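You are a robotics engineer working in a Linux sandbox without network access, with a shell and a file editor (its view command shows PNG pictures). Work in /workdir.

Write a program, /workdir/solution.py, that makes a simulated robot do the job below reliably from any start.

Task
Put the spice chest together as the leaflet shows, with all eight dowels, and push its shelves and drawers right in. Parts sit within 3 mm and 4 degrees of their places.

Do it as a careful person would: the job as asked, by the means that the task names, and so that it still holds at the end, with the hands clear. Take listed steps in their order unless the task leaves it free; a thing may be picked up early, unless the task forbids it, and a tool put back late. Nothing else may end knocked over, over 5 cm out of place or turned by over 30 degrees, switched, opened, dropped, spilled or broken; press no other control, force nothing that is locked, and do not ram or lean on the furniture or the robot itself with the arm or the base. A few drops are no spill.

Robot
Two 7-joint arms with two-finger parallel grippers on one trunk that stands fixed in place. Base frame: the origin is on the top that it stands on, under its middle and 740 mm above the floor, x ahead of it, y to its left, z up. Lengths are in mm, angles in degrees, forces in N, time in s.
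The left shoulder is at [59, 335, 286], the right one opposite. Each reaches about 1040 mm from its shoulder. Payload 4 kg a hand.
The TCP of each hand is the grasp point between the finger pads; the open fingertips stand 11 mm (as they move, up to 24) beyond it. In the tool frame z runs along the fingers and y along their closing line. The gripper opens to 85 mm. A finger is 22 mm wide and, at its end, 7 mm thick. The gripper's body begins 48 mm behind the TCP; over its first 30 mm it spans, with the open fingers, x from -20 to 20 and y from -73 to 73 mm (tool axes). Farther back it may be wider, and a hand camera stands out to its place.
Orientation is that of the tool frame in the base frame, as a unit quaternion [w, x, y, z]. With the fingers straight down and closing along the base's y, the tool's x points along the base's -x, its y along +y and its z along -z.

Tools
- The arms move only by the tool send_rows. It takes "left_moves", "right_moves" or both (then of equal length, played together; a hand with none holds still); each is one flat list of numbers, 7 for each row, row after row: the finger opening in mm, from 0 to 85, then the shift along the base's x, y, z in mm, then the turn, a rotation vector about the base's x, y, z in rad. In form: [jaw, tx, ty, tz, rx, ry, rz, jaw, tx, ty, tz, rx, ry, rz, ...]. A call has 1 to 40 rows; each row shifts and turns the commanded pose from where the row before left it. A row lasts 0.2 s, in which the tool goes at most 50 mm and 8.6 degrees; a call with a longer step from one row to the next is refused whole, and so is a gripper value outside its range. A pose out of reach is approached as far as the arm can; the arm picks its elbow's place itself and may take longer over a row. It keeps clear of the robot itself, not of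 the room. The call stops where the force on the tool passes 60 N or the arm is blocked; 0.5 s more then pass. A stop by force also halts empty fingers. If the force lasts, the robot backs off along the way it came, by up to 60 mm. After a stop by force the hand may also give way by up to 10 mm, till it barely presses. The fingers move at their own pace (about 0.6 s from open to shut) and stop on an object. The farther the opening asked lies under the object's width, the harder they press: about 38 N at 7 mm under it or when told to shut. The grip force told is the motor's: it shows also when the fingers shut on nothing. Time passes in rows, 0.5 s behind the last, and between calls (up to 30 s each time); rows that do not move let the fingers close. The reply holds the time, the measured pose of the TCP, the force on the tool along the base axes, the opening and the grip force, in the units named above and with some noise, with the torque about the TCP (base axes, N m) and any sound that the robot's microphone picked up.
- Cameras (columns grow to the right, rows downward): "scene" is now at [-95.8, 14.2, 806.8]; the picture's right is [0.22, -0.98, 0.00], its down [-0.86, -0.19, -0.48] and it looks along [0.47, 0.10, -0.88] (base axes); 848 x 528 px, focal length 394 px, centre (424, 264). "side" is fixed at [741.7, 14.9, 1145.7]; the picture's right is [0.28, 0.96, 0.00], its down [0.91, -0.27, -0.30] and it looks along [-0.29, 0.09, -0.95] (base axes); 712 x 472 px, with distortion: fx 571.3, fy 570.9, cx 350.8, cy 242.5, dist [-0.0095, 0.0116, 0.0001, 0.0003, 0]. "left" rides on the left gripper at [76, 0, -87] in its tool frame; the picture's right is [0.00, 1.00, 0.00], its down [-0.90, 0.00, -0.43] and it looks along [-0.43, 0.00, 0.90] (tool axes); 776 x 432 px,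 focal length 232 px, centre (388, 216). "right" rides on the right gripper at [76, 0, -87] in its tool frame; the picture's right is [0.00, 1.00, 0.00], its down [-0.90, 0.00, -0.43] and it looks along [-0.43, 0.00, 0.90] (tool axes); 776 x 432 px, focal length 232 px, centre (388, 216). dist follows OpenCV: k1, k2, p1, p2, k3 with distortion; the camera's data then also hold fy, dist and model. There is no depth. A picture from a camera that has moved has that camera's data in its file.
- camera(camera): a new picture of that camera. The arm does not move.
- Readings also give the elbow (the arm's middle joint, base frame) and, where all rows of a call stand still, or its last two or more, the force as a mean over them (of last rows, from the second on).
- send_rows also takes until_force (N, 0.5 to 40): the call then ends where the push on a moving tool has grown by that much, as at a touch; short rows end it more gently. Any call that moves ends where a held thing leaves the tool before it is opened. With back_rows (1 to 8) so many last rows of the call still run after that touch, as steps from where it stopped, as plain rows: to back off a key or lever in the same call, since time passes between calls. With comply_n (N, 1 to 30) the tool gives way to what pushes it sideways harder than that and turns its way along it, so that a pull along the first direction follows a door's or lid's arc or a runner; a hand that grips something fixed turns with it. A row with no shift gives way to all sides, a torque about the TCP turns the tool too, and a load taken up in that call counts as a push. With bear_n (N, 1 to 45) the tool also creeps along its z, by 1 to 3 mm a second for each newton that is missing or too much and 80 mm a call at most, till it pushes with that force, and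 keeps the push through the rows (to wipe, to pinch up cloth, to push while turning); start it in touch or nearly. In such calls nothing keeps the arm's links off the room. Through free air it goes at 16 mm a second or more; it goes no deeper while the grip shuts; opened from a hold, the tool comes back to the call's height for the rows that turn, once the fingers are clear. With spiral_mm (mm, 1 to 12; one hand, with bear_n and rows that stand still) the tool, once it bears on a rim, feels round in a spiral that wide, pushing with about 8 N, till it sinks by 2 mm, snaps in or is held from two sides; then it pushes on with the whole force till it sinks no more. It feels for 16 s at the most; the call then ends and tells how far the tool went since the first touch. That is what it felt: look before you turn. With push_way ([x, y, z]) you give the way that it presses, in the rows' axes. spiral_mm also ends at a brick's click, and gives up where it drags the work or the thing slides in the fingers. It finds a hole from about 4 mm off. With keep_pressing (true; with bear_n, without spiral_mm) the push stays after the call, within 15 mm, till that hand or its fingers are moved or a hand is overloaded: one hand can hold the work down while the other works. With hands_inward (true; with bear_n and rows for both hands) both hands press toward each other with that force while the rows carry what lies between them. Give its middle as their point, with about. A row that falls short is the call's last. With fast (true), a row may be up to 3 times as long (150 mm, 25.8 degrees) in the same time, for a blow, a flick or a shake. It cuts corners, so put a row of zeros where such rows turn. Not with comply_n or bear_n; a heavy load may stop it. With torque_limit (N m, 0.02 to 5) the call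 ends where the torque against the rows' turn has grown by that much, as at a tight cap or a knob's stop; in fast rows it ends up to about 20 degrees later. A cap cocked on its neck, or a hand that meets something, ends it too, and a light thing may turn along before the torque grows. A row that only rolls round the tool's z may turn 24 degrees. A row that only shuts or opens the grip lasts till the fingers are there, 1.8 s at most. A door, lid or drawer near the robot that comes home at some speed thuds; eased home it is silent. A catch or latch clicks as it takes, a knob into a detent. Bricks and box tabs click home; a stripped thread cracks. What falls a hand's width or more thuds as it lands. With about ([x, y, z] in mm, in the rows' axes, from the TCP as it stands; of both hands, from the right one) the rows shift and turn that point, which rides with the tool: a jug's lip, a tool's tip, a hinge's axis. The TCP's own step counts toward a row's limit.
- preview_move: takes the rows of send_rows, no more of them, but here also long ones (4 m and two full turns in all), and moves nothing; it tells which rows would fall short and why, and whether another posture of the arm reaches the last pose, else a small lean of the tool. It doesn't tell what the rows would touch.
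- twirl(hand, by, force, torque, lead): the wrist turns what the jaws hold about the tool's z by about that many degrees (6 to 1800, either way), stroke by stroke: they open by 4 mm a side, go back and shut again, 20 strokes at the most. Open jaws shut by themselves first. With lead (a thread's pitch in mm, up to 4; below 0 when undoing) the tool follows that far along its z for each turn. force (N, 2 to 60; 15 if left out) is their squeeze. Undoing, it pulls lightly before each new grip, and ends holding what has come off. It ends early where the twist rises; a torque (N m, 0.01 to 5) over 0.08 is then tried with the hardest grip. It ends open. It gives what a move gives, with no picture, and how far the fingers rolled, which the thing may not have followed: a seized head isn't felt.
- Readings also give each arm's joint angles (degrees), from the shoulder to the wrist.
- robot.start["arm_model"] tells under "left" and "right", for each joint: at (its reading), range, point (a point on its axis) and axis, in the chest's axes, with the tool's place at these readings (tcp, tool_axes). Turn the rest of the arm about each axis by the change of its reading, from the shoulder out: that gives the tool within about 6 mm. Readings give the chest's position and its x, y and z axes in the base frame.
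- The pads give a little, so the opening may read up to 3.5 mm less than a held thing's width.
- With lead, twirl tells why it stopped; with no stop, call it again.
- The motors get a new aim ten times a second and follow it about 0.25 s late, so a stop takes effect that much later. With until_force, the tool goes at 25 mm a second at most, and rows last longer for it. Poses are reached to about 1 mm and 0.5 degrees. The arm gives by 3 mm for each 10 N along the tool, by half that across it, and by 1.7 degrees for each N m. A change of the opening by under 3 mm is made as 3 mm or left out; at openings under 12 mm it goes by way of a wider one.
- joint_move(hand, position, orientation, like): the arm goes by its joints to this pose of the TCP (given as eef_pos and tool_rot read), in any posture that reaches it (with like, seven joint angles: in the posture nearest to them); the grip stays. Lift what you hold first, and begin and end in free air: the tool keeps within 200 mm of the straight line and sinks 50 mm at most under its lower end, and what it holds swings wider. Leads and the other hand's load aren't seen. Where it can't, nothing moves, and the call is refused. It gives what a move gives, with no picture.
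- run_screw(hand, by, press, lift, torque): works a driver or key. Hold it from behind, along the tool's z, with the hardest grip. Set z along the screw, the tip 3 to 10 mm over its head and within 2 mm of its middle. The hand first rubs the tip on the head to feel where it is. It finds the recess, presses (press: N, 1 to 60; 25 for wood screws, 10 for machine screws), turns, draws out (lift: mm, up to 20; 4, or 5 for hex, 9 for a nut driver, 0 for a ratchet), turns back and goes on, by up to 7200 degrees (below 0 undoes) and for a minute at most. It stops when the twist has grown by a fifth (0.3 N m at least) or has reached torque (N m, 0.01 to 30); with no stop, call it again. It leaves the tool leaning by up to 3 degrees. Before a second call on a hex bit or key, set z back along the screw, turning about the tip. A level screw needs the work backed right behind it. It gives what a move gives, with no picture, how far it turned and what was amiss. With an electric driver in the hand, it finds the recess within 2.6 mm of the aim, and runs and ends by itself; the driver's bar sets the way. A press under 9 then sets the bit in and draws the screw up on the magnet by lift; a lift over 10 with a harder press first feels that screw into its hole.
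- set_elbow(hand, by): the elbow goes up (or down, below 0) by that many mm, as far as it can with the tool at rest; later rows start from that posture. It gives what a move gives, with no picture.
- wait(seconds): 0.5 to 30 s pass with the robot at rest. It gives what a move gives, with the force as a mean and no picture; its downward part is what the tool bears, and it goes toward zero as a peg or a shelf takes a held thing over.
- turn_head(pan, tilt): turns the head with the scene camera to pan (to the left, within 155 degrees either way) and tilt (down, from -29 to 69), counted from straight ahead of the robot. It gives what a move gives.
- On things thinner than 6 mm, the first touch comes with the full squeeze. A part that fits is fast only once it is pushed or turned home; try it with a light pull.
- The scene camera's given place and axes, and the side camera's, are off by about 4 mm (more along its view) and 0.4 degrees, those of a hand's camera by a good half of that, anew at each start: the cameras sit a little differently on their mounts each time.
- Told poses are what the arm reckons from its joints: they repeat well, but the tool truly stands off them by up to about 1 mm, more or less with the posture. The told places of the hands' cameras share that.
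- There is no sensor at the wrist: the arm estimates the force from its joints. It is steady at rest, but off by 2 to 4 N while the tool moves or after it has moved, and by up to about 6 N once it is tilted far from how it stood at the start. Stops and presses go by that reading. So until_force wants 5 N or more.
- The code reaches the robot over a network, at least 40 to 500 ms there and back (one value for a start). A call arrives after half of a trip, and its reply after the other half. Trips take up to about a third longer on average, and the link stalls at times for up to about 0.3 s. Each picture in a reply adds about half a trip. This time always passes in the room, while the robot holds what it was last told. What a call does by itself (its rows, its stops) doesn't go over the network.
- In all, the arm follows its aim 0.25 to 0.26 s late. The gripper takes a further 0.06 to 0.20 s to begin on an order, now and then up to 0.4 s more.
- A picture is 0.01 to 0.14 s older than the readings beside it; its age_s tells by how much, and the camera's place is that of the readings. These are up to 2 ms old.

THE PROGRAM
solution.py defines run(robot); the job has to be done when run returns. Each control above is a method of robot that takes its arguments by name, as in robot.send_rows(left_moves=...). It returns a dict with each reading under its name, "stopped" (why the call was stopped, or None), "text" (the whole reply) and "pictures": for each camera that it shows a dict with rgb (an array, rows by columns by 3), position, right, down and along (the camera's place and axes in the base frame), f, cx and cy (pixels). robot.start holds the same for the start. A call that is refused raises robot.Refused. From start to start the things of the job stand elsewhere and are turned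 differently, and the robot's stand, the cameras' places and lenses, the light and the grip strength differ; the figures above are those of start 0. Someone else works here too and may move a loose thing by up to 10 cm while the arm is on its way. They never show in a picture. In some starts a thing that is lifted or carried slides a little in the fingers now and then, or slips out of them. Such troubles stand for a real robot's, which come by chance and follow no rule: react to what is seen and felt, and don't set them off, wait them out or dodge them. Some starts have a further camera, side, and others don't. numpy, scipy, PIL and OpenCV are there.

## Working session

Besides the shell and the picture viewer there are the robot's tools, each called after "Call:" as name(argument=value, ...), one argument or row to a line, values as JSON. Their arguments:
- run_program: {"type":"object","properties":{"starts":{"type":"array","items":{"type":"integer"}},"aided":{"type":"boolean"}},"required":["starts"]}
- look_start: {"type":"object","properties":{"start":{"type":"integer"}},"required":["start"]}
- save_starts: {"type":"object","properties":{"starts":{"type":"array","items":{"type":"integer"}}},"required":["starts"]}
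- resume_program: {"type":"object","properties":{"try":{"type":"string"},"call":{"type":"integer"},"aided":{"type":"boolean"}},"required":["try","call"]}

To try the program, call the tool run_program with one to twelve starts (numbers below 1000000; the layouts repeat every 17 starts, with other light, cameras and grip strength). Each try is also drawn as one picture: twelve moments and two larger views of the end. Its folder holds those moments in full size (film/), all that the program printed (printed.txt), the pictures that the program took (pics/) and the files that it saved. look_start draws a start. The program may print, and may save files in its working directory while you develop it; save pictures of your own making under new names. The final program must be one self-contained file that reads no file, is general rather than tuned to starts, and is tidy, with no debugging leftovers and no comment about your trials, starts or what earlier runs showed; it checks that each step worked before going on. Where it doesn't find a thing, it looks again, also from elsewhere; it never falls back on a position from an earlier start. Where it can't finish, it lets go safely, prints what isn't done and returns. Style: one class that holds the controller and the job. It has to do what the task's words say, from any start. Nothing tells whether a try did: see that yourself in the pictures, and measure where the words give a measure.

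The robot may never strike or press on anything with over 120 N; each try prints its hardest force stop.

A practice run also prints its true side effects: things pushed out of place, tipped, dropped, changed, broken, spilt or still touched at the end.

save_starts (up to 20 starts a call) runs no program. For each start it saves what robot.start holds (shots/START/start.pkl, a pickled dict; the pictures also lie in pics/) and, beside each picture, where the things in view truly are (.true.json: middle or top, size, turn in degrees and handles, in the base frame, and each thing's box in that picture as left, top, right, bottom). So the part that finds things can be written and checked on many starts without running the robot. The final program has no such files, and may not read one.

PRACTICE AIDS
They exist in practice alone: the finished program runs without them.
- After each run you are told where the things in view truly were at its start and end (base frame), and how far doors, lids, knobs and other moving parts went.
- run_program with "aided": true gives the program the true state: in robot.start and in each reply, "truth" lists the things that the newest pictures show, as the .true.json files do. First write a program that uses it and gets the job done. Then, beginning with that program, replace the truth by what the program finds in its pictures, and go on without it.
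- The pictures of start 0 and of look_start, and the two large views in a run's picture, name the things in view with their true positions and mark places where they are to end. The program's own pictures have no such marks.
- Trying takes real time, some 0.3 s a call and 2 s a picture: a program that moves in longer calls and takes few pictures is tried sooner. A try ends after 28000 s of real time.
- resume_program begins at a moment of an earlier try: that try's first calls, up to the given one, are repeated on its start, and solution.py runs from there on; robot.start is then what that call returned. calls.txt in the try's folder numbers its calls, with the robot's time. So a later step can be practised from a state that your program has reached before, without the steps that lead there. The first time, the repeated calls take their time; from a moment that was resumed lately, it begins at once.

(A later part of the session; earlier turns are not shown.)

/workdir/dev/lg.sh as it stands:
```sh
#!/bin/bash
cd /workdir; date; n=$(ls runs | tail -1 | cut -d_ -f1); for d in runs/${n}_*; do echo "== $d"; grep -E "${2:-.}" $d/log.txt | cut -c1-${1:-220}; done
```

Call:
run_program(
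  starts=[94,95,96,98,99,100,101,102,103,104],
  aided=true,
)

```text
start 94: the program ran to its end; ended at 1054 s after 768 calls; force stops 0; side effects: none; picture: runs/044_start94/film.png
truly, at the start (base frame, mm): chest plinth middle [410.0, 107.0, 13.0], turned 34.0 degrees; chest side middle [257.0, -67.0, 82.0], turned 54.0 degrees; chest side middle [299.0, -8.0, 82.0], turned -126.0 degrees; chest back middle [66.0, -64.0, 82.0], turned 37.0 degrees; chest shelf middle [139.0, -160.0, 62.0], turned 37.0 degrees; chest shelf middle [103.0, -113.0, 62.0], turned 37.0 degrees; fluted dowel middle [348.0, -225.0, 26.0], turned 29.0 degrees; fluted dowel middle [379.0, -207.0, 26.0], turned 29.0 degrees; fluted dowel middle [411.0, -189.0, 26.0], turned 29.0 degrees; fluted dowel middle [442.0, -172.0, 26.0], turned 29.0 degrees; fluted dowel middle [326.0, -186.0, 26.0], turned 29.0 degrees; fluted dowel middle [358.0, -169.0, 26.0], turned 29.0 degrees; fluted dowel middle [389.0, -151.0, 26.0], turned 29.0 degrees; fluted dowel middle [420.0, -133.0, 26.0], turned 29.0 degrees; chest top middle [675.0, 368.0, 27.0], turned 37.0 degrees; spice drawer middle [776.0, 218.0, 21.0], turned -31.0 degrees
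truly, at the end (base frame, mm): chest plinth middle [360.0, 127.0, 13.0], turned 42.0 degrees; chest side middle [308.0, 81.0, 100.0], turned 42.0 degrees; chest side middle [412.0, 175.0, 100.0], turned -138.0 degrees; chest back middle [325.0, 167.0, 100.0], turned 42.0 degrees; chest shelf middle [363.0, 124.0, 74.0], turned -138.0 degrees; chest shelf middle [363.0, 124.0, 126.0], turned -138.0 degrees; fluted dowel middle [436.0, 148.0, 28.0], turned 42.0 degrees; fluted dowel middle [394.0, 194.0, 28.0], turned 42.0 degrees; fluted dowel middle [291.0, 100.0, 28.0], turned 42.0 degrees; fluted dowel middle [332.0, 55.0, 28.0], turned 72.0 degrees; fluted dowel middle [436.0, 149.0, 169.0], turned 43.0 degrees; fluted dowel middle [394.0, 195.0, 170.0], turned 102.0 degrees; fluted dowel middle [332.0, 55.0, 169.0], turned 86.0 degrees; fluted dowel middle [290.0, 101.0, 169.0], turned 87.0 degrees; chest top middle [360.0, 128.0, 201.0], turned 42.0 degrees; spice drawer middle [370.0, 118.0, 47.0], turned 43.0 degrees
ALL DONE

start 95: the program ran to its end; ended at 1092 s after 759 calls; force stops 0; side effects: none; picture: runs/044_start95/film.png
truly, at the start (base frame, mm): chest plinth middle [435.0, 93.0, 13.0], turned 40.0 degrees; chest side middle [229.0, -8.0, 82.0], turned 50.0 degrees; chest side middle [275.0, 47.0, 82.0], turned -130.0 degrees; chest back middle [116.0, -203.0, 82.0], turned 70.0 degrees; chest shelf middle [229.0, -243.0, 62.0], turned 70.0 degrees; chest shelf middle [174.0, -224.0, 62.0], turned 70.0 degrees; fluted dowel middle [355.0, -195.0, 26.0], turned 34.0 degrees; fluted dowel middle [385.0, -175.0, 26.0], turned 34.0 degrees; fluted dowel middle [415.0, -155.0, 26.0], turned 34.0 degrees; fluted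 dowel middle [444.0, -134.0, 26.0], turned 34.0 degrees; fluted dowel middle [330.0, -159.0, 26.0], turned 34.0 degrees; fluted dowel middle [360.0, -139.0, 26.0], turned 34.0 degrees; fluted dowel middle [390.0, -118.0, 26.0], turned 34.0 degrees; fluted dowel middle [420.0, -98.0, 26.0], turned 34.0 degrees; chest top middle [701.0, 416.0, 27.0], turned 49.0 degrees; spice drawer middle [835.0, 285.0, 21.0], turned 18.0 degrees
truly, at the end (base frame, mm): chest plinth middle [287.0, 213.0, 13.0], turned 56.0 degrees; chest side middle [247.0, 156.0, 100.0], turned 56.0 degrees; chest side middle [325.0, 272.0, 100.0], turned -124.0 degrees; chest back middle [243.0, 243.0, 100.0], turned -124.0 degrees; chest shelf middle [290.0, 211.0, 74.0], turned -124.0 degrees; chest shelf middle [290.0, 211.0, 126.0], turned -124.0 degrees; fluted dowel middle [277.0, 136.0, 28.0], turned 56.0 degrees; fluted dowel middle [225.0, 170.0, 28.0], turned 71.0 degrees; fluted dowel middle [355.0, 252.0, 28.0], turned 56.0 degrees; fluted dowel middle [303.0, 287.0, 28.0], turned 101.0 degrees; fluted dowel middle [276.0, 136.0, 169.0], turned 86.0 degrees; fluted dowel middle [225.0, 171.0, 169.0], turned 56.0 degrees; fluted dowel middle [355.0, 252.0, 169.0], turned 101.0 degrees; fluted dowel middle [303.0, 287.0, 170.0], turned 26.0 degrees; chest top middle [286.0, 213.0, 201.0], turned 56.0 degrees; spice drawer middle [298.0, 206.0, 47.0], turned 55.0 degrees
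ALL DONE

start 96: the program ran to its end; ended at 1084 s after 771 calls; force stops 0; side effects: none; picture: runs/044_start96/film.png
truly, at the start (base frame, mm): chest plinth middle [494.0, -247.0, 13.0], turned 71.0 degrees; chest side middle [290.0, -370.0, 82.0], turned 109.0 degrees; chest side middle [267.0, -302.0, 82.0], turned -71.0 degrees; chest back middle [297.0, -545.0, 82.0], turned 102.0 degrees; chest shelf middle [414.0, -521.0, 62.0], turned 102.0 degrees; chest shelf middle [358.0, -533.0, 62.0], turned 102.0 degrees; fluted dowel middle [573.0, -512.0, 26.0], turned 93.0 degrees; fluted dowel middle [571.0, -476.0, 26.0], turned 93.0 degrees; fluted dowel middle [569.0, -440.0, 26.0], turned 93.0 degrees; fluted dowel middle [567.0, -404.0, 26.0], turned 93.0 degrees; fluted dowel middle [529.0, -514.0, 26.0], turned 93.0 degrees; fluted dowel middle [527.0, -478.0, 26.0], turned 93.0 degrees; fluted dowel middle [525.0, -442.0, 26.0], turned 93.0 degrees; fluted dowel middle [523.0, -406.0, 26.0], turned 93.0 degrees; chest top middle [427.0, 157.0, 27.0], turned 98.0 degrees; spice drawer middle [591.0, 110.0, 21.0], turned 96.0 degrees
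truly, at the end (base frame, mm): chest plinth middle [463.0, -235.0, 13.0], turned 5.0 degrees; chest side middle [394.0, -241.0, 100.0], turned 5.0 degrees; chest side middle [533.0, -227.0, 100.0], turned -174.0 degrees; chest back middle [458.0, -183.0, 100.0], turned -175.0 degrees; chest shelf middle [464.0, -240.0, 74.0], turned -174.0 degrees; chest shelf middle [463.0, -240.0, 126.0], turned 5.0 degrees; fluted dowel middle [397.0, -277.0, 28.0], turned 65.0 degrees; fluted dowel middle [391.0, -215.0, 28.0], turned 64.0 degrees; fluted dowel middle [537.0, -263.0, 28.0], turned 80.0 degrees; fluted dowel middle [397.0, -277.0, 170.0], turned 84.0 degrees; fluted dowel middle [531.0, -202.0, 27.0], turned 80.0 degrees; fluted dowel middle [391.0, -215.0, 169.0], turned 155.0 degrees; fluted dowel middle [537.0, -263.0, 169.0], turned 125.0 degrees; fluted dowel middle [531.0, -201.0, 169.0], turned 141.0 degrees; chest top middle [464.0, -235.0, 201.0], turned 6.0 degrees; spice drawer middle [465.0, -249.0, 47.0], turned 5.0 degrees
ALL DONE

start 98: the program ran to its end; ended at 1241 s after 823 calls; force stops 0; side effects: none; picture: runs/044_start98/film.png
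truly, at the start (base frame, mm): chest plinth middle [504.0, -18.0, 13.0], turned 39.0 degrees; chest side middle [302.0, 50.0, 82.0], turned 30.0 degrees; chest side middle [364.0, 86.0, 82.0], turned -150.0 degrees; chest back middle [91.0, -59.0, 82.0], turned 70.0 degrees; chest shelf middle [203.0, -101.0, 62.0], turned 70.0 degrees; chest shelf middle [149.0, -81.0, 62.0], turned 70.0 degrees; fluted dowel middle [306.0, -209.0, 26.0], turned 54.0 degrees; fluted dowel middle [327.0, -180.0, 26.0], turned 54.0 degrees; fluted dowel middle [348.0, -151.0, 26.0], turned 54.0 degrees; fluted dowel middle [369.0, -122.0, 26.0], turned 54.0 degrees; fluted dowel middle [270.0, -184.0, 26.0], turned 54.0 degrees; fluted dowel middle [291.0, -154.0, 26.0], turned 54.0 degrees; fluted dowel middle [312.0, -125.0, 26.0], turned 54.0 degrees; fluted dowel middle [334.0, -96.0, 26.0], turned 54.0 degrees; chest top middle [756.0, 406.0, 27.0], turned -142.0 degrees; spice drawer middle [851.0, 260.0, 21.0], turned 65.0 degrees
truly, at the end (base frame, mm): chest plinth middle [524.0, 11.0, 13.0], turned -5.0 degrees; chest side middle [454.0, 18.0, 100.0], turned -6.0 degrees; chest side middle [593.0, 5.0, 100.0], turned 175.0 degrees; chest back middle [528.0, 63.0, 100.0], turned 175.0 degrees; chest shelf middle [523.0, 7.0, 74.0], turned -5.0 degrees; chest shelf middle [523.0, 7.0, 126.0], turned 175.0 degrees; fluted dowel middle [451.0, -17.0, 28.0], turned 40.0 degrees; fluted dowel middle [456.0, 44.0, 28.0], turned 25.0 degrees; fluted dowel middle [590.0, -31.0, 28.0], turned 51.0 degrees; fluted dowel middle [596.0, 31.0, 28.0], turned 51.0 degrees; fluted dowel middle [450.0, -18.0, 169.0], turned 99.0 degrees; fluted dowel middle [457.0, 44.0, 169.0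], turned 70.0 degrees; fluted dowel middle [590.0, -30.0, 169.0], turned 130.0 degrees; fluted dowel middle [596.0, 31.0, 169.0], turned 55.0 degrees; chest top middle [524.0, 11.0, 201.0], turned -5.0 degrees; spice drawer middle [522.0, -3.0, 47.0], turned -5.0 degrees
ALL DONE

start 99: the program ran to its end; ended at 1100 s after 817 calls; force stops 0; side effects: none; picture: runs/044_start99/film.png
truly, at the start (base frame, mm): chest plinth middle [441.0, 73.0, 13.0], turned -47.0 degrees; chest side middle [232.0, -42.0, 82.0], turned 53.0 degrees; chest side middle [275.0, 16.0, 82.0], turned -127.0 degrees; chest back middle [159.0, -169.0, 82.0], turned 36.0 degrees; chest shelf middle [231.0, -266.0, 62.0], turned 36.0 degrees; chest shelf middle [196.0, -219.0, 62.0], turned 36.0 degrees; fluted dowel middle [428.0, -208.0, 26.0], turned 57.0 degrees; fluted dowel middle [448.0, -178.0, 26.0], turned 57.0 degrees; fluted dowel middle [467.0, -148.0, 26.0], turned 57.0 degrees; fluted dowel middle [487.0, -118.0, 26.0], turned 57.0 degrees; fluted dowel middle [391.0, -184.0, 26.0], turned 57.0 degrees; fluted dowel middle [411.0, -154.0, 26.0], turned 57.0 degrees; fluted dowel middle [431.0, -124.0, 26.0], turned 57.0 degrees; fluted dowel middle [451.0, -94.0, 26.0], turned 57.0 degrees; chest top middle [656.0, 371.0, 27.0], turned 144.0 degrees; spice drawer middle [817.0, 248.0, 21.0], turned 53.0 degrees
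truly, at the end (base frame, mm): chest plinth middle [449.0, 46.0, 13.0], turned 33.0 degrees; chest side middle [390.0, 9.0, 100.0], turned 33.0 degrees; chest side middle [507.0, 86.0, 100.0], turned -146.0 degrees; chest back middle [420.0, 91.0, 100.0], turned 33.0 degrees; chest shelf middle [452.0, 43.0, 74.0], turned -146.0 degrees; chest shelf middle [452.0, 43.0, 126.0], turned -147.0 degrees; fluted dowel middle [410.0, -21.0, 170.0], turned 48.0 degrees; chest top middle [449.0, 47.0, 201.0], turned 33.0 degrees; spice drawer middle [457.0, 35.0, 47.0], turned 34.0 degrees; spice drawer middle [457.0, 35.0, 99.0], turned 33.0 degrees; spice drawer middle [457.0, 35.0, 151.0], turned 33.0 degrees; spice chest leaflet middle [467.0, 479.0, 133.0], turned 45.0 degrees
ALL DONE

start 100: the program ran to its end; ended at 1332 s after 774 calls; force stops 0; side effects: none; picture: runs/044_start100/film.png
truly, at the start (base frame, mm): chest plinth middle [488.0, 68.0, 13.0], turned 132.0 degrees; chest side middle [244.0, 3.0, 82.0], turned 13.0 degrees; chest side middle [314.0, 19.0, 82.0], turned -167.0 degrees; chest back middle [87.0, -58.0, 82.0], turned 48.0 degrees; chest shelf middle [177.0, -138.0, 62.0], turned 48.0 degrees; chest shelf middle [133.0, -99.0, 62.0], turned 48.0 degrees; fluted dowel middle [366.0, -209.0, 26.0], turned 62.0 degrees; fluted dowel middle [383.0, -177.0, 26.0], turned 62.0 degrees; fluted dowel middle [400.0, -146.0, 26.0], turned 62.0 degrees; fluted dowel middle [417.0, -114.0, 26.0], turned 62.0 degrees; fluted dowel middle [327.0, -188.0, 26.0], turned 62.0 degrees; fluted dowel middle [344.0, -156.0, 26.0], turned 62.0 degrees; fluted dowel middle [362.0, -125.0, 26.0], turned 62.0 degrees; fluted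 dowel middle [379.0, -93.0, 26.0], turned 62.0 degrees; chest top middle [732.0, 453.0, 27.0], turned -122.0 degrees; spice drawer middle [829.0, 273.0, 21.0], turned -124.0 degrees
truly, at the end (base frame, mm): chest plinth middle [457.0, 106.0, 13.0], turned 5.0 degrees; chest side middle [386.0, 101.0, 100.0], turned 5.0 degrees; chest side middle [527.0, 113.0, 100.0], turned -175.0 degrees; chest back middle [452.0, 159.0, 100.0], turned -175.0 degrees; chest shelf middle [457.0, 102.0, 74.0], turned 5.0 degrees; chest shelf middle [456.0, 102.0, 126.0], turned -175.0 degrees; chest top middle [457.0, 106.0, 201.0], turned 5.0 degrees; spice drawer middle [458.0, 92.0, 47.0], turned 6.0 degrees; spice drawer middle [458.0, 92.0, 99.0], turned 6.0 degrees; spice drawer middle [458.0, 91.0, 151.0], turned 6.0 degrees; spice chest leaflet middle [373.0, 478.0, 133.0], turned 31.0 degrees
ALL DONE

start 101: the program ran to its end; ended at 954 s after 546 calls; force stops 0; side effects: none; picture: runs/044_start101/film.png
truly, at the start (base frame, mm): chest plinth middle [445.0, 107.0, 13.0], turned 140.0 degrees; chest side middle [246.0, 17.0, 82.0], turned 25.0 degrees; chest side middle [311.0, 48.0, 82.0], turned -155.0 degrees; chest back middle [174.0, -183.0, 82.0], turned 39.0 degrees; chest shelf middle [250.0, -276.0, 62.0], turned 39.0 degrees; chest shelf middle [213.0, -231.0, 62.0], turned 39.0 degrees; fluted dowel middle [373.0, -172.0, 26.0], turned 47.0 degrees; fluted dowel middle [397.0, -145.0, 26.0], turned 47.0 degrees; fluted dowel middle [422.0, -119.0, 26.0], turned 47.0 degrees; fluted dowel middle [446.0, -93.0, 26.0], turned 47.0 degrees; fluted dowel middle [341.0, -142.0, 26.0], turned 47.0 degrees; fluted dowel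 middle [365.0, -116.0, 26.0], turned 47.0 degrees; fluted dowel middle [389.0, -89.0, 26.0], turned 47.0 degrees; fluted dowel middle [414.0, -63.0, 26.0], turned 47.0 degrees; chest top middle [668.0, 407.0, 27.0], turned 47.0 degrees; spice drawer middle [808.0, 329.0, 21.0], turned 127.0 degrees
truly, at the end (base frame, mm): chest plinth middle [505.0, 33.0, 13.0], turned -7.0 degrees; chest side middle [436.0, 43.0, 100.0], turned -7.0 degrees; chest side middle [574.0, 26.0, 100.0], turned 173.0 degrees; chest back middle [511.0, 86.0, 100.0], turned 173.0 degrees; chest shelf middle [504.0, 29.0, 74.0], turned -7.0 degrees; chest shelf middle [504.0, 28.0, 126.0], turned -7.0 degrees; fluted dowel middle [431.0, 7.0, 27.0], turned -52.0 degrees; fluted dowel middle [439.0, 69.0, 28.0], turned -67.0 degrees; fluted dowel middle [570.0, -10.0, 28.0], turned -51.0 degrees; fluted dowel middle [578.0, 52.0, 28.0], turned -63.0 degrees; fluted dowel middle [431.0, 8.0, 169.0], turned 83.0 degrees; fluted dowel middle [439.0, 69.0, 169.0], turned 53.0 degrees; fluted dowel middle [570.0, -10.0, 169.0], turned 53.0 degrees; fluted dowel middle [414.0, -63.0, 26.0], turned 47.0 degrees; chest top middle [668.0, 407.0, 27.0], turned 47.0 degrees; spice drawer middle [808.0, 329.0, 21.0], turned 127.0 degrees
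GAVE UP dowel 2 of the side right neither hand can take the dowel 7 to its place

start 102: the program ran to its end; ended at 1102 s after 756 calls; force stops 0; side effects: none; picture: runs/044_start102/film.png
truly, at the start (base frame, mm): chest plinth middle [436.0, 34.0, 13.0], turned 133.0 degrees; chest side middle [113.0, 129.0, 82.0], turned 21.0 degrees; chest side middle [180.0, 154.0, 82.0], turned -159.0 degrees; chest back middle [65.0, -83.0, 82.0], turned 41.0 degrees; chest shelf middle [143.0, -174.0, 62.0], turned 41.0 degrees; chest shelf middle [105.0, -130.0, 62.0], turned 41.0 degrees; fluted dowel middle [268.0, -116.0, 26.0], turned 55.0 degrees; fluted dowel middle [289.0, -87.0, 26.0], turned 55.0 degrees; fluted dowel middle [309.0, -58.0, 26.0], turned 55.0 degrees; fluted dowel middle [330.0, -28.0, 26.0], turned 55.0 degrees; fluted dowel middle [232.0, -91.0, 26.0], turned 55.0 degrees; fluted dowel middle [253.0, -61.0, 26.0], turned 55.0 degrees; fluted dowel middle [274.0, -32.0, 26.0], turned 55.0 degrees; fluted dowel middle [294.0, -3.0, 26.0], turned 55.0 degrees; chest top middle [625.0, 491.0, 27.0], turned -135.0 degrees; spice drawer middle [707.0, 328.0, 21.0], turned 95.0 degrees
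truly, at the end (base frame, mm): chest plinth middle [406.0, 102.0, 13.0], turned 23.0 degrees; chest side middle [341.0, 76.0, 100.0], turned 23.0 degrees; chest side middle [470.0, 131.0, 100.0], turned -157.0 degrees; chest back middle [385.0, 151.0, 100.0], turned 23.0 degrees; chest shelf middle [408.0, 98.0, 74.0], turned -157.0 degrees; chest shelf middle [407.0, 98.0, 126.0], turned -157.0 degrees; fluted dowel middle [355.0, 43.0, 28.0], turned -37.0 degrees; fluted dowel middle [331.0, 100.0, 28.0], turned -37.0 degrees; fluted dowel middle [484.0, 97.0, 28.0], turned -21.0 degrees; fluted dowel middle [460.0, 154.0, 28.0], turned -56.0 degrees; fluted dowel middle [355.0, 43.0, 170.0], turned 98.0 degrees; fluted dowel middle [331.0, 100.0, 169.0], turned 67.0 degrees; fluted dowel middle [484.0, 97.0, 169.0], turned 68.0 degrees; fluted dowel middle [460.0, 154.0, 169.0], turned 113.0 degrees; chest top middle [406.0, 102.0, 201.0], turned 23.0 degrees; spice drawer middle [411.0, 89.0, 47.0], turned 24.0 degrees
ALL DONE

start 103: the program ran to its end; ended at 1342 s after 770 calls; force stops 0; side effects: none; picture: runs/044_start103/film.png
truly, at the start (base frame, mm): chest plinth middle [413.0, 121.0, 13.0], turned 66.0 degrees; chest side middle [265.0, -74.0, 82.0], turned 40.0 degrees; chest side middle [320.0, -27.0, 82.0], turned -140.0 degrees; chest back middle [131.0, -182.0, 82.0], turned 44.0 degrees; chest shelf middle [214.0, -268.0, 62.0], turned 44.0 degrees; chest shelf middle [174.0, -226.0, 62.0], turned 44.0 degrees; fluted dowel middle [423.0, -183.0, 26.0], turned 53.0 degrees; fluted dowel middle [445.0, -154.0, 26.0], turned 53.0 degrees; fluted dowel middle [467.0, -125.0, 26.0], turned 53.0 degrees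; fluted dowel middle [488.0, -96.0, 26.0], turned 53.0 degrees; fluted dowel middle [388.0, -156.0, 26.0], turned 53.0 degrees; fluted dowel middle [410.0, -127.0, 26.0], turned 53.0 degrees; fluted dowel middle [431.0, -99.0, 26.0], turned 53.0 degrees; fluted dowel middle [453.0, -70.0, 26.0], turned 53.0 degrees; chest top middle [684.0, 416.0, 27.0], turned 61.0 degrees; spice drawer middle [786.0, 210.0, 21.0], turned -57.0 degrees
truly, at the end (base frame, mm): chest plinth middle [213.0, 170.0, 13.0], turned 81.0 degrees; chest side middle [201.0, 101.0, 100.0], turned 81.0 degrees; chest side middle [222.0, 240.0, 100.0], turned -99.0 degrees; chest back middle [161.0, 178.0, 100.0], turned -99.0 degrees; chest shelf middle [217.0, 170.0, 74.0], turned -98.0 degrees; chest shelf middle [217.0, 170.0, 126.0], turned 81.0 degrees; chest top middle [212.0, 171.0, 201.0], turned 81.0 degrees; spice drawer middle [226.0, 168.0, 47.0], turned 81.0 degrees; spice drawer middle [225.0, 169.0, 99.0], turned 81.0 degrees; spice drawer middle [226.0, 168.0, 151.0], turned 80.0 degrees; spice chest leaflet middle [467.0, 506.0, 133.0], turned 45.0 degrees
ALL DONE

start 104: the program ran to its end; ended at 1078 s after 946 calls; force stops 0; side effects: none; picture: runs/044_start104/film.png
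truly, at the start (base frame, mm): chest plinth middle [426.0, 67.0, 13.0], turned -129.0 degrees; chest side middle [148.0, 29.0, 82.0], turned 46.0 degrees; chest side middle [199.0, 81.0, 82.0], turned -134.0 degrees; chest back middle [99.0, -102.0, 82.0], turned 26.0 degrees; chest shelf middle [151.0, -210.0, 62.0], turned 26.0 degrees; chest shelf middle [126.0, -158.0, 62.0], turned 26.0 degrees; fluted dowel middle [428.0, -159.0, 26.0], turned 47.0 degrees; fluted dowel middle [453.0, -133.0, 26.0], turned 47.0 degrees; fluted dowel middle [477.0, -106.0, 26.0], turned 47.0 degrees; fluted dowel middle [502.0, -80.0, 26.0], turned 47.0 degrees; fluted dowel middle [396.0, -129.0, 26.0], turned 47.0 degrees; fluted dowel middle [420.0, -103.0, 26.0], turned 47.0 degrees; fluted dowel middle [445.0, -76.0, 26.0], turned 47.0 degrees; fluted dowel middle [469.0, -50.0, 26.0], turned 47.0 degrees; chest top middle [699.0, 469.0, 27.0], turned -121.0 degrees; spice drawer middle [781.0, 291.0, 21.0], turned 123.0 degrees
truly, at the end (base frame, mm): chest plinth middle [282.0, 176.0, 13.0], turned -155.0 degrees; chest side middle [103.0, 26.0, 82.0], turned 51.0 degrees; chest side middle [149.0, 82.0, 82.0], turned -129.0 degrees; chest back middle [99.0, -102.0, 82.0], turned 26.0 degrees; chest shelf middle [151.0, -210.0, 62.0], turned 26.0 degrees; chest shelf middle [126.0, -158.0, 62.0], turned 26.0 degrees; fluted dowel middle [330.0, 238.0, 28.0], turned 14.0 degrees; fluted dowel middle [357.0, 182.0, 28.0], turned 14.0 degrees; fluted dowel middle [203.0, 178.0, 27.0], turned 40.0 degrees; fluted dowel middle [231.0, 122.0, 27.0], turned 40.0 degrees; fluted dowel middle [396.0, -132.0, 26.0], turned 44.0 degrees; fluted dowel middle [422.0, -107.0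, 26.0], turned 44.0 degrees; fluted dowel middle [448.0, -82.0, 26.0], turned 44.0 degrees; fluted dowel middle [473.0, -57.0, 26.0], turned 44.0 degrees; chest top middle [699.0, 469.0, 27.0], turned -121.0 degrees; spice drawer middle [781.0, 291.0, 21.0], turned 123.0 degrees
GAVE UP the side left the side left does not go onto its dowels
```

```bash
cd /workdir && dev/lg.sh 190 'MISHAP|STOP|LOST|GAVE|MOVED|Error'
```

```text
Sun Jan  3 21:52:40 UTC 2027
== runs/044_start100
== runs/044_start101
538@939 MISHAP neither hand can take the dowel 7 to its place
539@939 MISHAP neither hand can take the dowel 7 to its place
540@939 MISHAP neither hand can take the dowel 7 to its place
541@939 MISHAP neither hand can take the dowel 7 to its place
542@939 MISHAP neither hand can take the dowel 7 to its place
543@939 MISHAP neither hand can take the dowel 7 to its place
544@939 MISHAP neither hand can take the dowel 7 to its place
545@939 MISHAP neither hand can take the dowel 7 to its place
545@939 GAVE UP dowel 2 of the side right neither hand can take the dowel 7 to its place
== runs/044_start102
== runs/044_start103
== runs/044_start104
212@361 LOST send_rows None [('left', array([370., 418., 380.])), ('right', array([375.,  81.,  50.]))] []
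212@361 MISHAP the plinth has slipped out of the fingers
213@361    MOVED siderack [-45.75  -1.93   0.     0.     0.     6.25]
356@575 MISHAP the side left does not go onto its dowels
441@646 MISHAP the side left does not go onto its dowels
525@716 MISHAP the side left does not go onto its dowels
601@779 MISHAP the side left does not go onto its dowels
686@848 MISHAP the side left does not go onto its dowels
771@921 MISHAP the side left does not go onto its dowels
852@987 MISHAP the side left does not go onto its dowels
936@1057 MISHAP the side left does not go onto its dowels
936@1057 GAVE UP the side left the side left does not go onto its dowels
== runs/044_start94
== runs/044_start95
== runs/044_start96
1@1 STOP send_rows None ['left hand out of reach, approached as far as the arm can: row 2 (row 2: joint 6 at its end (1 is at the shoulder); short by 10.0 mm and 0.0 degrees)']
1@1 MISHAP the left hand was stopped: out of reach
2@2 STOP send_rows None ['left hand out of reach, approached as far as the arm can: row 1 (row 1: joint 6 at its end (1 is at the shoulder); short by 6.0 mm and 0.0 degrees)']
2@2 MISHAP the left hand was stopped: out of reach
== runs/044_start98
== runs/044_start99
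```

```bash
cd /workdir && wc -l src/*.py && cat src/45_site.py
```

```text
   174 src/00_head.py
   146 src/10_arm.py
   233 src/20_see.py
   125 src/25_search.py
   278 src/30_move.py
   264 src/40_find.py
   284 src/45_site.py
   143 src/50_handle.py
   223 src/60_job.py
   170 src/70_run.py
  2040 total

    # ------------------------------------------------------------------ room on the table

    def footprints(self, names, above=0):
        """The corners of these things' boxes, where they stand higher than that, and of the arms' feet."""
        feet = [arm['shoulder'] + lattice((-48, 48), (-48, 48), (0,)) for arm in self.arms.values()]
        return [each for each in self.corners(names) if each[:, 2].max() > above] + feet

    @staticmethod
    def chart(footprints):
        """A function that tells how far points lie outside these footprints, seen from above."""
        def cells(points):
            return np.clip(((points[..., :2] + (600, 1200)) / 2).round().astype(np.int32), 0, (999, 1199))

        image = np.zeros((1000, 1200), np.uint8)
        for points in footprints:
            cv2.fillConvexPoly(image, cv2.convexHull(cells(points)[:, ::-1].copy()), 1)
        distance = 2 * (cv2.distanceTransform(1 - image, cv2.DIST_L2, 5) - cv2.distanceTransform(image, cv2.DIST_L2, 5))
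        return lambda points: distance[tuple(np.moveaxis(cells(points), -1, 0))]

    @staticmethod
    def rim(x0, x1, y0, y1):
        xs, ys = (np.linspace(low, high, int((high - low) / 12) + 2) for low, high in ((x0, x1), (y0, y1)))
        return np.r_[lattice(xs, (y0, y1), (0,)), lattice((x0, x1), ys, (0,))]

    @staticmethod
    def spread(poses, points):
        return points @ poses[:, :3, :3].transpose(0, 2, 1) + poses[:, None, :3, 3]

    def slides(self):
        """Poses that the plinth can be slid to on the table, what that costs, and the pose before each."""
        others = [name for name in self.where if name not in self.riders('plinth')]
        free, tall = self.chart(self.footprints(others)), self.chart(self.footprints(others, 70))
        offsets = np.arange(-300, 301, 10)
        shape = (48, len(offsets), len(offsets))
        poses = np.repeat([self.where['plinth'] @ turn('z', 7.5 * k) for k in range(48)], len(offsets) ** 2, 0)
        poses[:, :2, 3] += np.tile(lattice(offsets, offsets), (48, 1))
        origin = len(offsets) ** 2 // 2
        near = np.flatnonzero((self.chart([self.table])(poses[:, :3, 3]) < -40) & (free(poses[:, :3, 3]) > 60)
                              | (np.arange(len(poses)) == origin))
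        rim = self.spread(poses[near], self.rim(*BOXES['plinth'][0][:4]))
        room, weight = free(rim).min(1), np.full(len(poses), np.inf)
        weight[near] = (1 + np.maximum(20 - room, 0) / 5 + np.maximum(4 - room, 0) * 10
                        + np.maximum(45 - tall(rim).min(1), 0) / 12)
        weight[near[(room < -4) & (near != origin)]] = np.inf
        index, links = np.arange(len(poses)).reshape(shape), []
        for step in lattice((-1, 0, 1), (-1, 0, 1), (-1, 0, 1)).astype(int)[14:]:
            ends = np.array([index, np.roll(index, step, (0, 1, 2))]).reshape(2, -1)
            ends = ends[:, np.isfinite(weight[ends]).all(0)]
            ends = ends[:, np.abs(poses[ends[0], :2, 3] - poses[ends[1], :2, 3]).max(1) < 15]
            links.append(np.r_[ends, [weight[ends].mean(0) * np.linalg.norm(step)]])
        first, second, length = np.concatenate(links, 1)
        graph = sparse.coo_matrix((length, (first.astype(int), second.astype(int))), (len(poses),) * 2)
        return poses, *sparse.csgraph.dijkstra(graph, False, origin, return_predecessors=True)

    def hardships(self, chest):
        """Goes through the rest of the job in thought, for a chest that stands there; yields each step's cost."""
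        self.where = {name: pose for name, pose in self.where.items() if name not in self.riders('plinth')}
        self.where['plinth'] = chest
        for name in (*SIDES, 'back', *SHELVES):
            cost = self.choose(name, self.path(name))[0]
            yield cost / 2 if name in SHELVES else max(cost - 15, 0) / 3
            self.where[name] = chest @ PLACES[name]
        yield self.choose_push('shelf 0', 66)[0] / 3
        for name, (side, hole) in zip(self.stock(), itertools.product(SIDES, HOLES['side'])):
            yield max(self.choose(name, self.descent(side, hole))[0] - 15, 0) / 3
        self.where = {name: pose for name, pose in self.where.items() if self.kind(name) != 'dowel'}
        self.where['top'] = chest @ PLACES['top']
        for name in DRAWERS[::2]:
            places = [self.placings(hand, name, self.path(name), HANDLING['drawer']['grips']).min() for hand in HANDS]
            yield (min(places) + min(max(places), 15) / 2 + self.choose_push(name, 66)[0]) / 3

    def site_cost(self, chest):
        """How hard the rest of the job would be with the chest standing there."""
        now, total = self.where, 0
        for cost in self.hardships(chest):
            total += cost
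            if np.isinf(total):
                break
        self.where = now
        return total

    def find_site(self):
        """The cost of the best site, where shelves and drawers can go in from the front, and the way there."""
        poses, effort, before = self.slides()
        gone = [*self.riders('plinth'), *SIDES, 'back']
        stay = [name for name in self.where if name not in gone]
        free, high = (self.chart(self.footprints(stay, height)) for height in (0, 24))
        lasting = self.chart(self.footprints([name for name in stay if self.kind(name) != 'dowel'], 24))
        sites = np.flatnonzero(np.isfinite(effort))
        sites = sites[self.chart([self.table])(self.spread(poses[sites], HOLES['plinth'])).max(1) < -8]
        room = np.minimum(free(self.spread(poses[sites], self.rim(-86, 86, -65, 65))).min(1),
                          lasting(self.spread(poses[sites], self.rim(-76, 76, -205, -65))).min(1))
        sites, room = sites[room > 5], room[room > 5]
        outlay = effort[sites] / 25 + np.maximum(25 - room, 0) / 6
        grips, promise = HANDLING['shelf']['grips'], []
        for hand in HANDS:
            shoulder = self.arms[hand]['shoulder']
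            reach = self.reach(hand, poses[sites])
            picks = np.max([self.picks(hand, name, grips, self.where[name], gone)[0] for name in SHELVES], 0)
            for grip, pick in zip(grips, picks):
                lane = np.array([carry(pose @ grip, lattice((0,), (0,), np.linspace(-WRIST, -90, 6)))
                                 for pose in self.path('shelf 0', shift())])
                gap = high(self.spread(poses[sites], lane.reshape(-1, 3))).min(1)
                span = np.linalg.norm(self.spread(poses[sites], lane[:, 0]) - shoulder, axis=2)
                cost = (outlay + pick + np.maximum(55 - gap, 0) / 4 + np.maximum(span.max(1) - 640, 0) / 25
                        + np.maximum(np.abs(reach - 460) - 90, 0) / 25)
                cost[(gap < 25) | (span.min(1) < 300) | (span.max(1) > 715) | (reach > 640) | (reach < 280)] = np.inf
                promise.append(cost)
        promise, options = np.min(promise, 0), []
        while np.isfinite(promise).any() and len(options) < 80 and sum(np.isfinite(cost) for cost, _ in options) < 10:
            k = promise.argmin()
            options.append((outlay[k] + self.site_cost(poses[sites[k]]), sites[k]))
            apart = np.linalg.norm(poses[sites] - poses[sites[k]], axis=1)
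            promise += 4 * (np.hypot(apart[:, 3], 120 * apart[:, 0]) < 45)
            promise[np.hypot(apart[:, 3], 120 * apart[:, 0]) < 20] = np.inf
        cost, site = min(options, default=(np.inf, None))
        self.say('sites', np.round([cost for cost, _ in options]))
        way = [site] if np.isfinite(cost) else []
        while way and before[way[0]] >= 0:
            way.insert(0, before[way[0]])
        return cost, list(poses[way])

    def drag(self, way):
        """Slides the plinth by a pair of its dowels along as much of a way as one grip allows."""
        steps = np.array([change(first, second) for first, second in itertools.pairwise(way)])
        steps = np.array([np.convolve(column, (0.25, 0.5, 0.25)) for column in steps.T]).T
        way = list(itertools.accumulate(steps, changed, initial=way[0]))
        grips, options = HANDLING['plinth']['grips'], []
        for hand, share in itertools.product(HANDS, (1, 0.65, 0.35)):
            part = way[:max(round(share * len(way)), 2)]
            cost, postures = self.rate(hand, [self.approach(way[0] @ grip) + [pose @ grip for pose in part]
                                              for grip in grips], 85, self.riders('plinth'))
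            options.append((cost.min() + 30 * (1 - share), hand, grips[cost.argmin()], postures[cost.argmin()], part))
        cost, hand, grip, posture, part = min(options, key=lambda option: option[0])
        self.say('drag', hand, 'cost %.1f' % cost, len(part), len(way), change(way[0], way[-1]))
        if not np.isfinite(cost):
            raise Unfinished('neither hand can slide the plinth')
        self.travel(hand, posture)
        self.track(hand)
        if self.apart(way[0], self.where['plinth']) > 12:
            raise Unfinished('the plinth has been moved')
        _, before, grasp = self.approach(self.where['plinth'] @ grip)
        self.glide(hand, before, grasp, jaw=85, step=20)
        if abs(self.grip(hand, 0) - HANDLING['plinth']['width']) < 3:
            self.held[hand] = 'plinth', grip
            self.go(hand, *[pose @ grip for pose in part[1:]], step=6, pause=1)
            self.say('   dragged', change(self.aim[hand], self.tool(hand)), self.force(hand), self.state[hand + '_opening'])
        self.held[hand] = None
        self.grip(hand, 85)
        self.glide(hand, self.aim[hand] @ shift(z=-40), self.approach(self.aim[hand])[0])
        self.track(hand)

    def position(self):
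        """Slides the plinth to where the shelves and the drawers can go in."""
        cost, way = self.find_site()
        if cost > 24 and self.clear_away(lambda: self.find_site()[0], cost):
            cost, way = self.find_site()
        if not way:
            raise Unfinished('there is no room to slide the shelves in')
        for _ in range(4):
            gaps = [self.apart(pose, self.where['plinth']) for pose in way]
            if gaps[-1] < 7:
                return
            self.drag([self.where['plinth'], *way[min(np.argmin(gaps) + 1, len(way) - 1):]])
        raise Unfinished('the plinth does not slide to a free place')

    def placings(self, hand, name, path, grips):
        """For each grip on a part, the cost of taking it along a path."""
        routes = [[pose @ alike @ grip for pose in path]
                  for grip in grips for alike in HANDLING[self.kind(name)]['alike']]
        cost = self.rate(hand, routes, self.width(name, grips[0]) + 10, [name], self.rest(hand))[0]
        return cost.reshape(len(grips), -1).min(1)

    def spots(self, name, taken=()):
        """Poses for a part on free spots of the table, and how cramped each is."""
        free = self.chart([*self.footprints([each for each in self.where if each != name]), *taken])
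        stance, wanted = (LYING, 80) if self.kind(name) == 'dowel' else (shift(), 35)
        spots = np.array([shift(x, y) @ turn('z', yaw) @ stance for x, y, yaw in
                          lattice(range(100, 800, 25), range(-700, 701, 25), range(0, 360, 30))])
        points = self.spread(spots, self.load(name, shift())[:, :3])
        room = free(points).min(1)
        keep = (room > 8) & (self.chart([self.table])(points).max(1) < 10)
        return spots[keep], np.maximum(wanted - room[keep], 0) / 5

    def reach(self, hand, poses):
        return np.linalg.norm(poses[:, :2, 3] - self.arms[hand]['shoulder'][:2], axis=1)

    @staticmethod
    def varied(poses, promise, count, apart):
        """The numbers of so many promising poses, by preference so far from one another."""
        for _ in range(min(count, len(poses))):
            yield (k := promise.argmin())
            gaps = np.linalg.norm(poses - poses[k], axis=1)
            promise = promise + 10 * (np.hypot(gaps[:, 3], 80 * gaps[:, :3].max(1)) < apart)

    def fetch(self, name, path, grips):
        """Moves a part to a spot from which a hand can take it along a path; tells whether it found one."""
        spots, cramp = self.spots(name, [carry(self.where['plinth'], lattice((-110, 110), (-230, 0), (0,)))])
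        interim, options, plans = grips + HANDLING[self.kind(name)].get('interim', []), [], []
        remote = np.maximum(np.maximum(*(self.reach(hand, spots) for hand in HANDS)) - 600, 0) / 40
        for hand in HANDS:
            places = self.placings(hand, name, path, grips)
            usable = np.argsort(places)[:min(np.isfinite(places).sum(), 4)]
            promise = cramp + remote + np.maximum(np.abs(self.reach(hand, spots) - 450) - 100, 0) / 20
            for k in self.varied(spots, promise, 25 if len(usable) else 0, 60):
                picks = self.picks(hand, name, [grips[each] for each in usable], spots[k])[0]
                options.append(((picks + places[usable]).min() + cramp[k], k))
        for cost, k in sorted(options):
            if np.isfinite(cost) and sum(np.isfinite(plan[0]) for plan in plans) < 4:
                plans.append((cost + self.choose(name, [shift(z=50) @ spots[k], spots[k]], interim)[0], k))
        cost, k = min(plans, default=(np.inf, None))
        self.say('fetch', name, '%.1f' % cost)
        if np.isfinite(cost):
            self.set_aside(name, spots[k], interim)
        return np.isfinite(cost)

    def clear_away(self, hardship, now, spared=None):
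        """Moves a loose part near the chest aside if that lessens a hardship; tells whether it did."""
        def supposing(name, pose):
            kept, self.where[name] = self.where[name], pose
            cost = hardship()
            self.where[name] = kept
            return cost

        loose = [name for name in ('top', *DRAWERS) if name != spared and self.group[name] == name
                 and np.linalg.norm((self.where[name] - self.where['plinth'])[:3, 3]) < 420]
        for least, name in sorted((supposing(name, shift(x=2000)), name) for name in loose):
            spots, cramp = self.spots(name)
            grips = HANDLING[self.kind(name)]['grips'] + HANDLING[self.kind(name)].get('interim', [])
            near = np.linalg.norm((spots - self.where['plinth'])[:, :2, 3], axis=1)
            promise = (cramp + np.maximum(330 - near, 0) / 25
                       + np.min([np.maximum(np.abs(self.reach(hand, spots) - 430) - 130, 0) for hand in HANDS], 0) / 20)
            for k in self.varied(spots, promise, 6 if least < now - 5 else 0, 150):
                if (min(self.picks(hand, name, grips, spots[k])[0].min() for hand in HANDS) < 15
                        and self.choose(name, [shift(z=50) @ spots[k], spots[k]], grips)[0] < 25
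                        and supposing(name, spots[k]) < min(least + 5, now - 4)):
                    self.say('clear', name, '%.0f %.0f' % (now, least), np.sort([self.picks(hand, name, grips, spots[k])[0] for hand in HANDS])[:, :4].round().tolist())
                    self.set_aside(name, spots[k], grips)
                    return True
        return False

    def set_aside(self, name, spot, grips):
        """Moves a part to a spot on the table."""
        path = [shift(z=50) @ spot, spot]
        self.say('aside', name, spot[:2, 3], heading(spot))
        hand = self.take(name, path, grips)
        self.bring(hand, path)
        if self.kind(name) != 'dowel':
            self.check_grip(hand, [self.snap(hand)])
        self.glide(hand, shift(z=12) @ spot @ self.held[hand][1], step=15)
        self.go(hand, shift(z=-0.5) @ spot @ self.held[hand][1], step=6, until_force=10)
        self.release(hand, name)
        self.where[name] = spot

    def sweep(self, name):
        """Pushes a lying dowel that no grip can get at toward free room, with the shut fingers."""
        middle = carry(self.where[name], (0, 0, 17.5))
        free = self.chart(self.footprints([each for each in self.where if each != name], middle[2]))
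        outside, routes, promise = self.chart([self.table]), [], []
        strokes = lattice(range(0, 360, 15), (35, 65, 100), (0, -6, 6, -9, 9), range(0, 360, 90))
        for bearing, length, aside, roll in strokes:
            frame = shift(*middle) @ turn('z', heading(self.where[name] @ inverse(LYING)) + bearing)
            behind = 17 + 17.5 * abs(math.cos(math.radians(bearing)))
            tips = np.array([frame @ shift(x - behind, aside, -2) @ turn('z', roll) for x in np.linspace(0, length, 6)])
            lane = carry(frame, lattice(np.linspace(0, length, 6), (0,), (0,)))
            if free(np.r_[lane, *self.spread(tips, self.rim(-10, 10, -6, 6))]).min() > 0:
                route = np.array([shift(z=70) @ tips[0], *tips, shift(z=50) @ tips[-1]])
                routes.append(route @ DOWN @ shift(z=-tip(0)))
                promise.append(length / 10 + abs(aside) / 2 + roll % 180 / -30 - min(free(lane[-1]), 35)
                               + max(outside(lane[-1]), 0))
        keep, options = np.argsort(promise)[:40], [(np.inf,)]
        for hand in HANDS if routes else ():
            cost, postures = self.rate(hand, np.array(routes)[keep], 0, [name])
            options += [(cost[i] / 2 + promise[k], hand, postures[i], routes[k]) for i, k in enumerate(keep)]
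        cost, *plan = min(options, key=lambda option: option[0])
        self.say('sweep', name, cost, len(routes))
        if np.isfinite(cost):
            hand, posture, route = plan
            self.travel(hand, posture)
            self.grip(hand, 0)
            if self.go(hand, route[1], step=15, until_force=12):
                self.go(hand, route[-2], step=4, until_force=12)
            self.glide(hand, shift(z=50) @ self.aim[hand])
```

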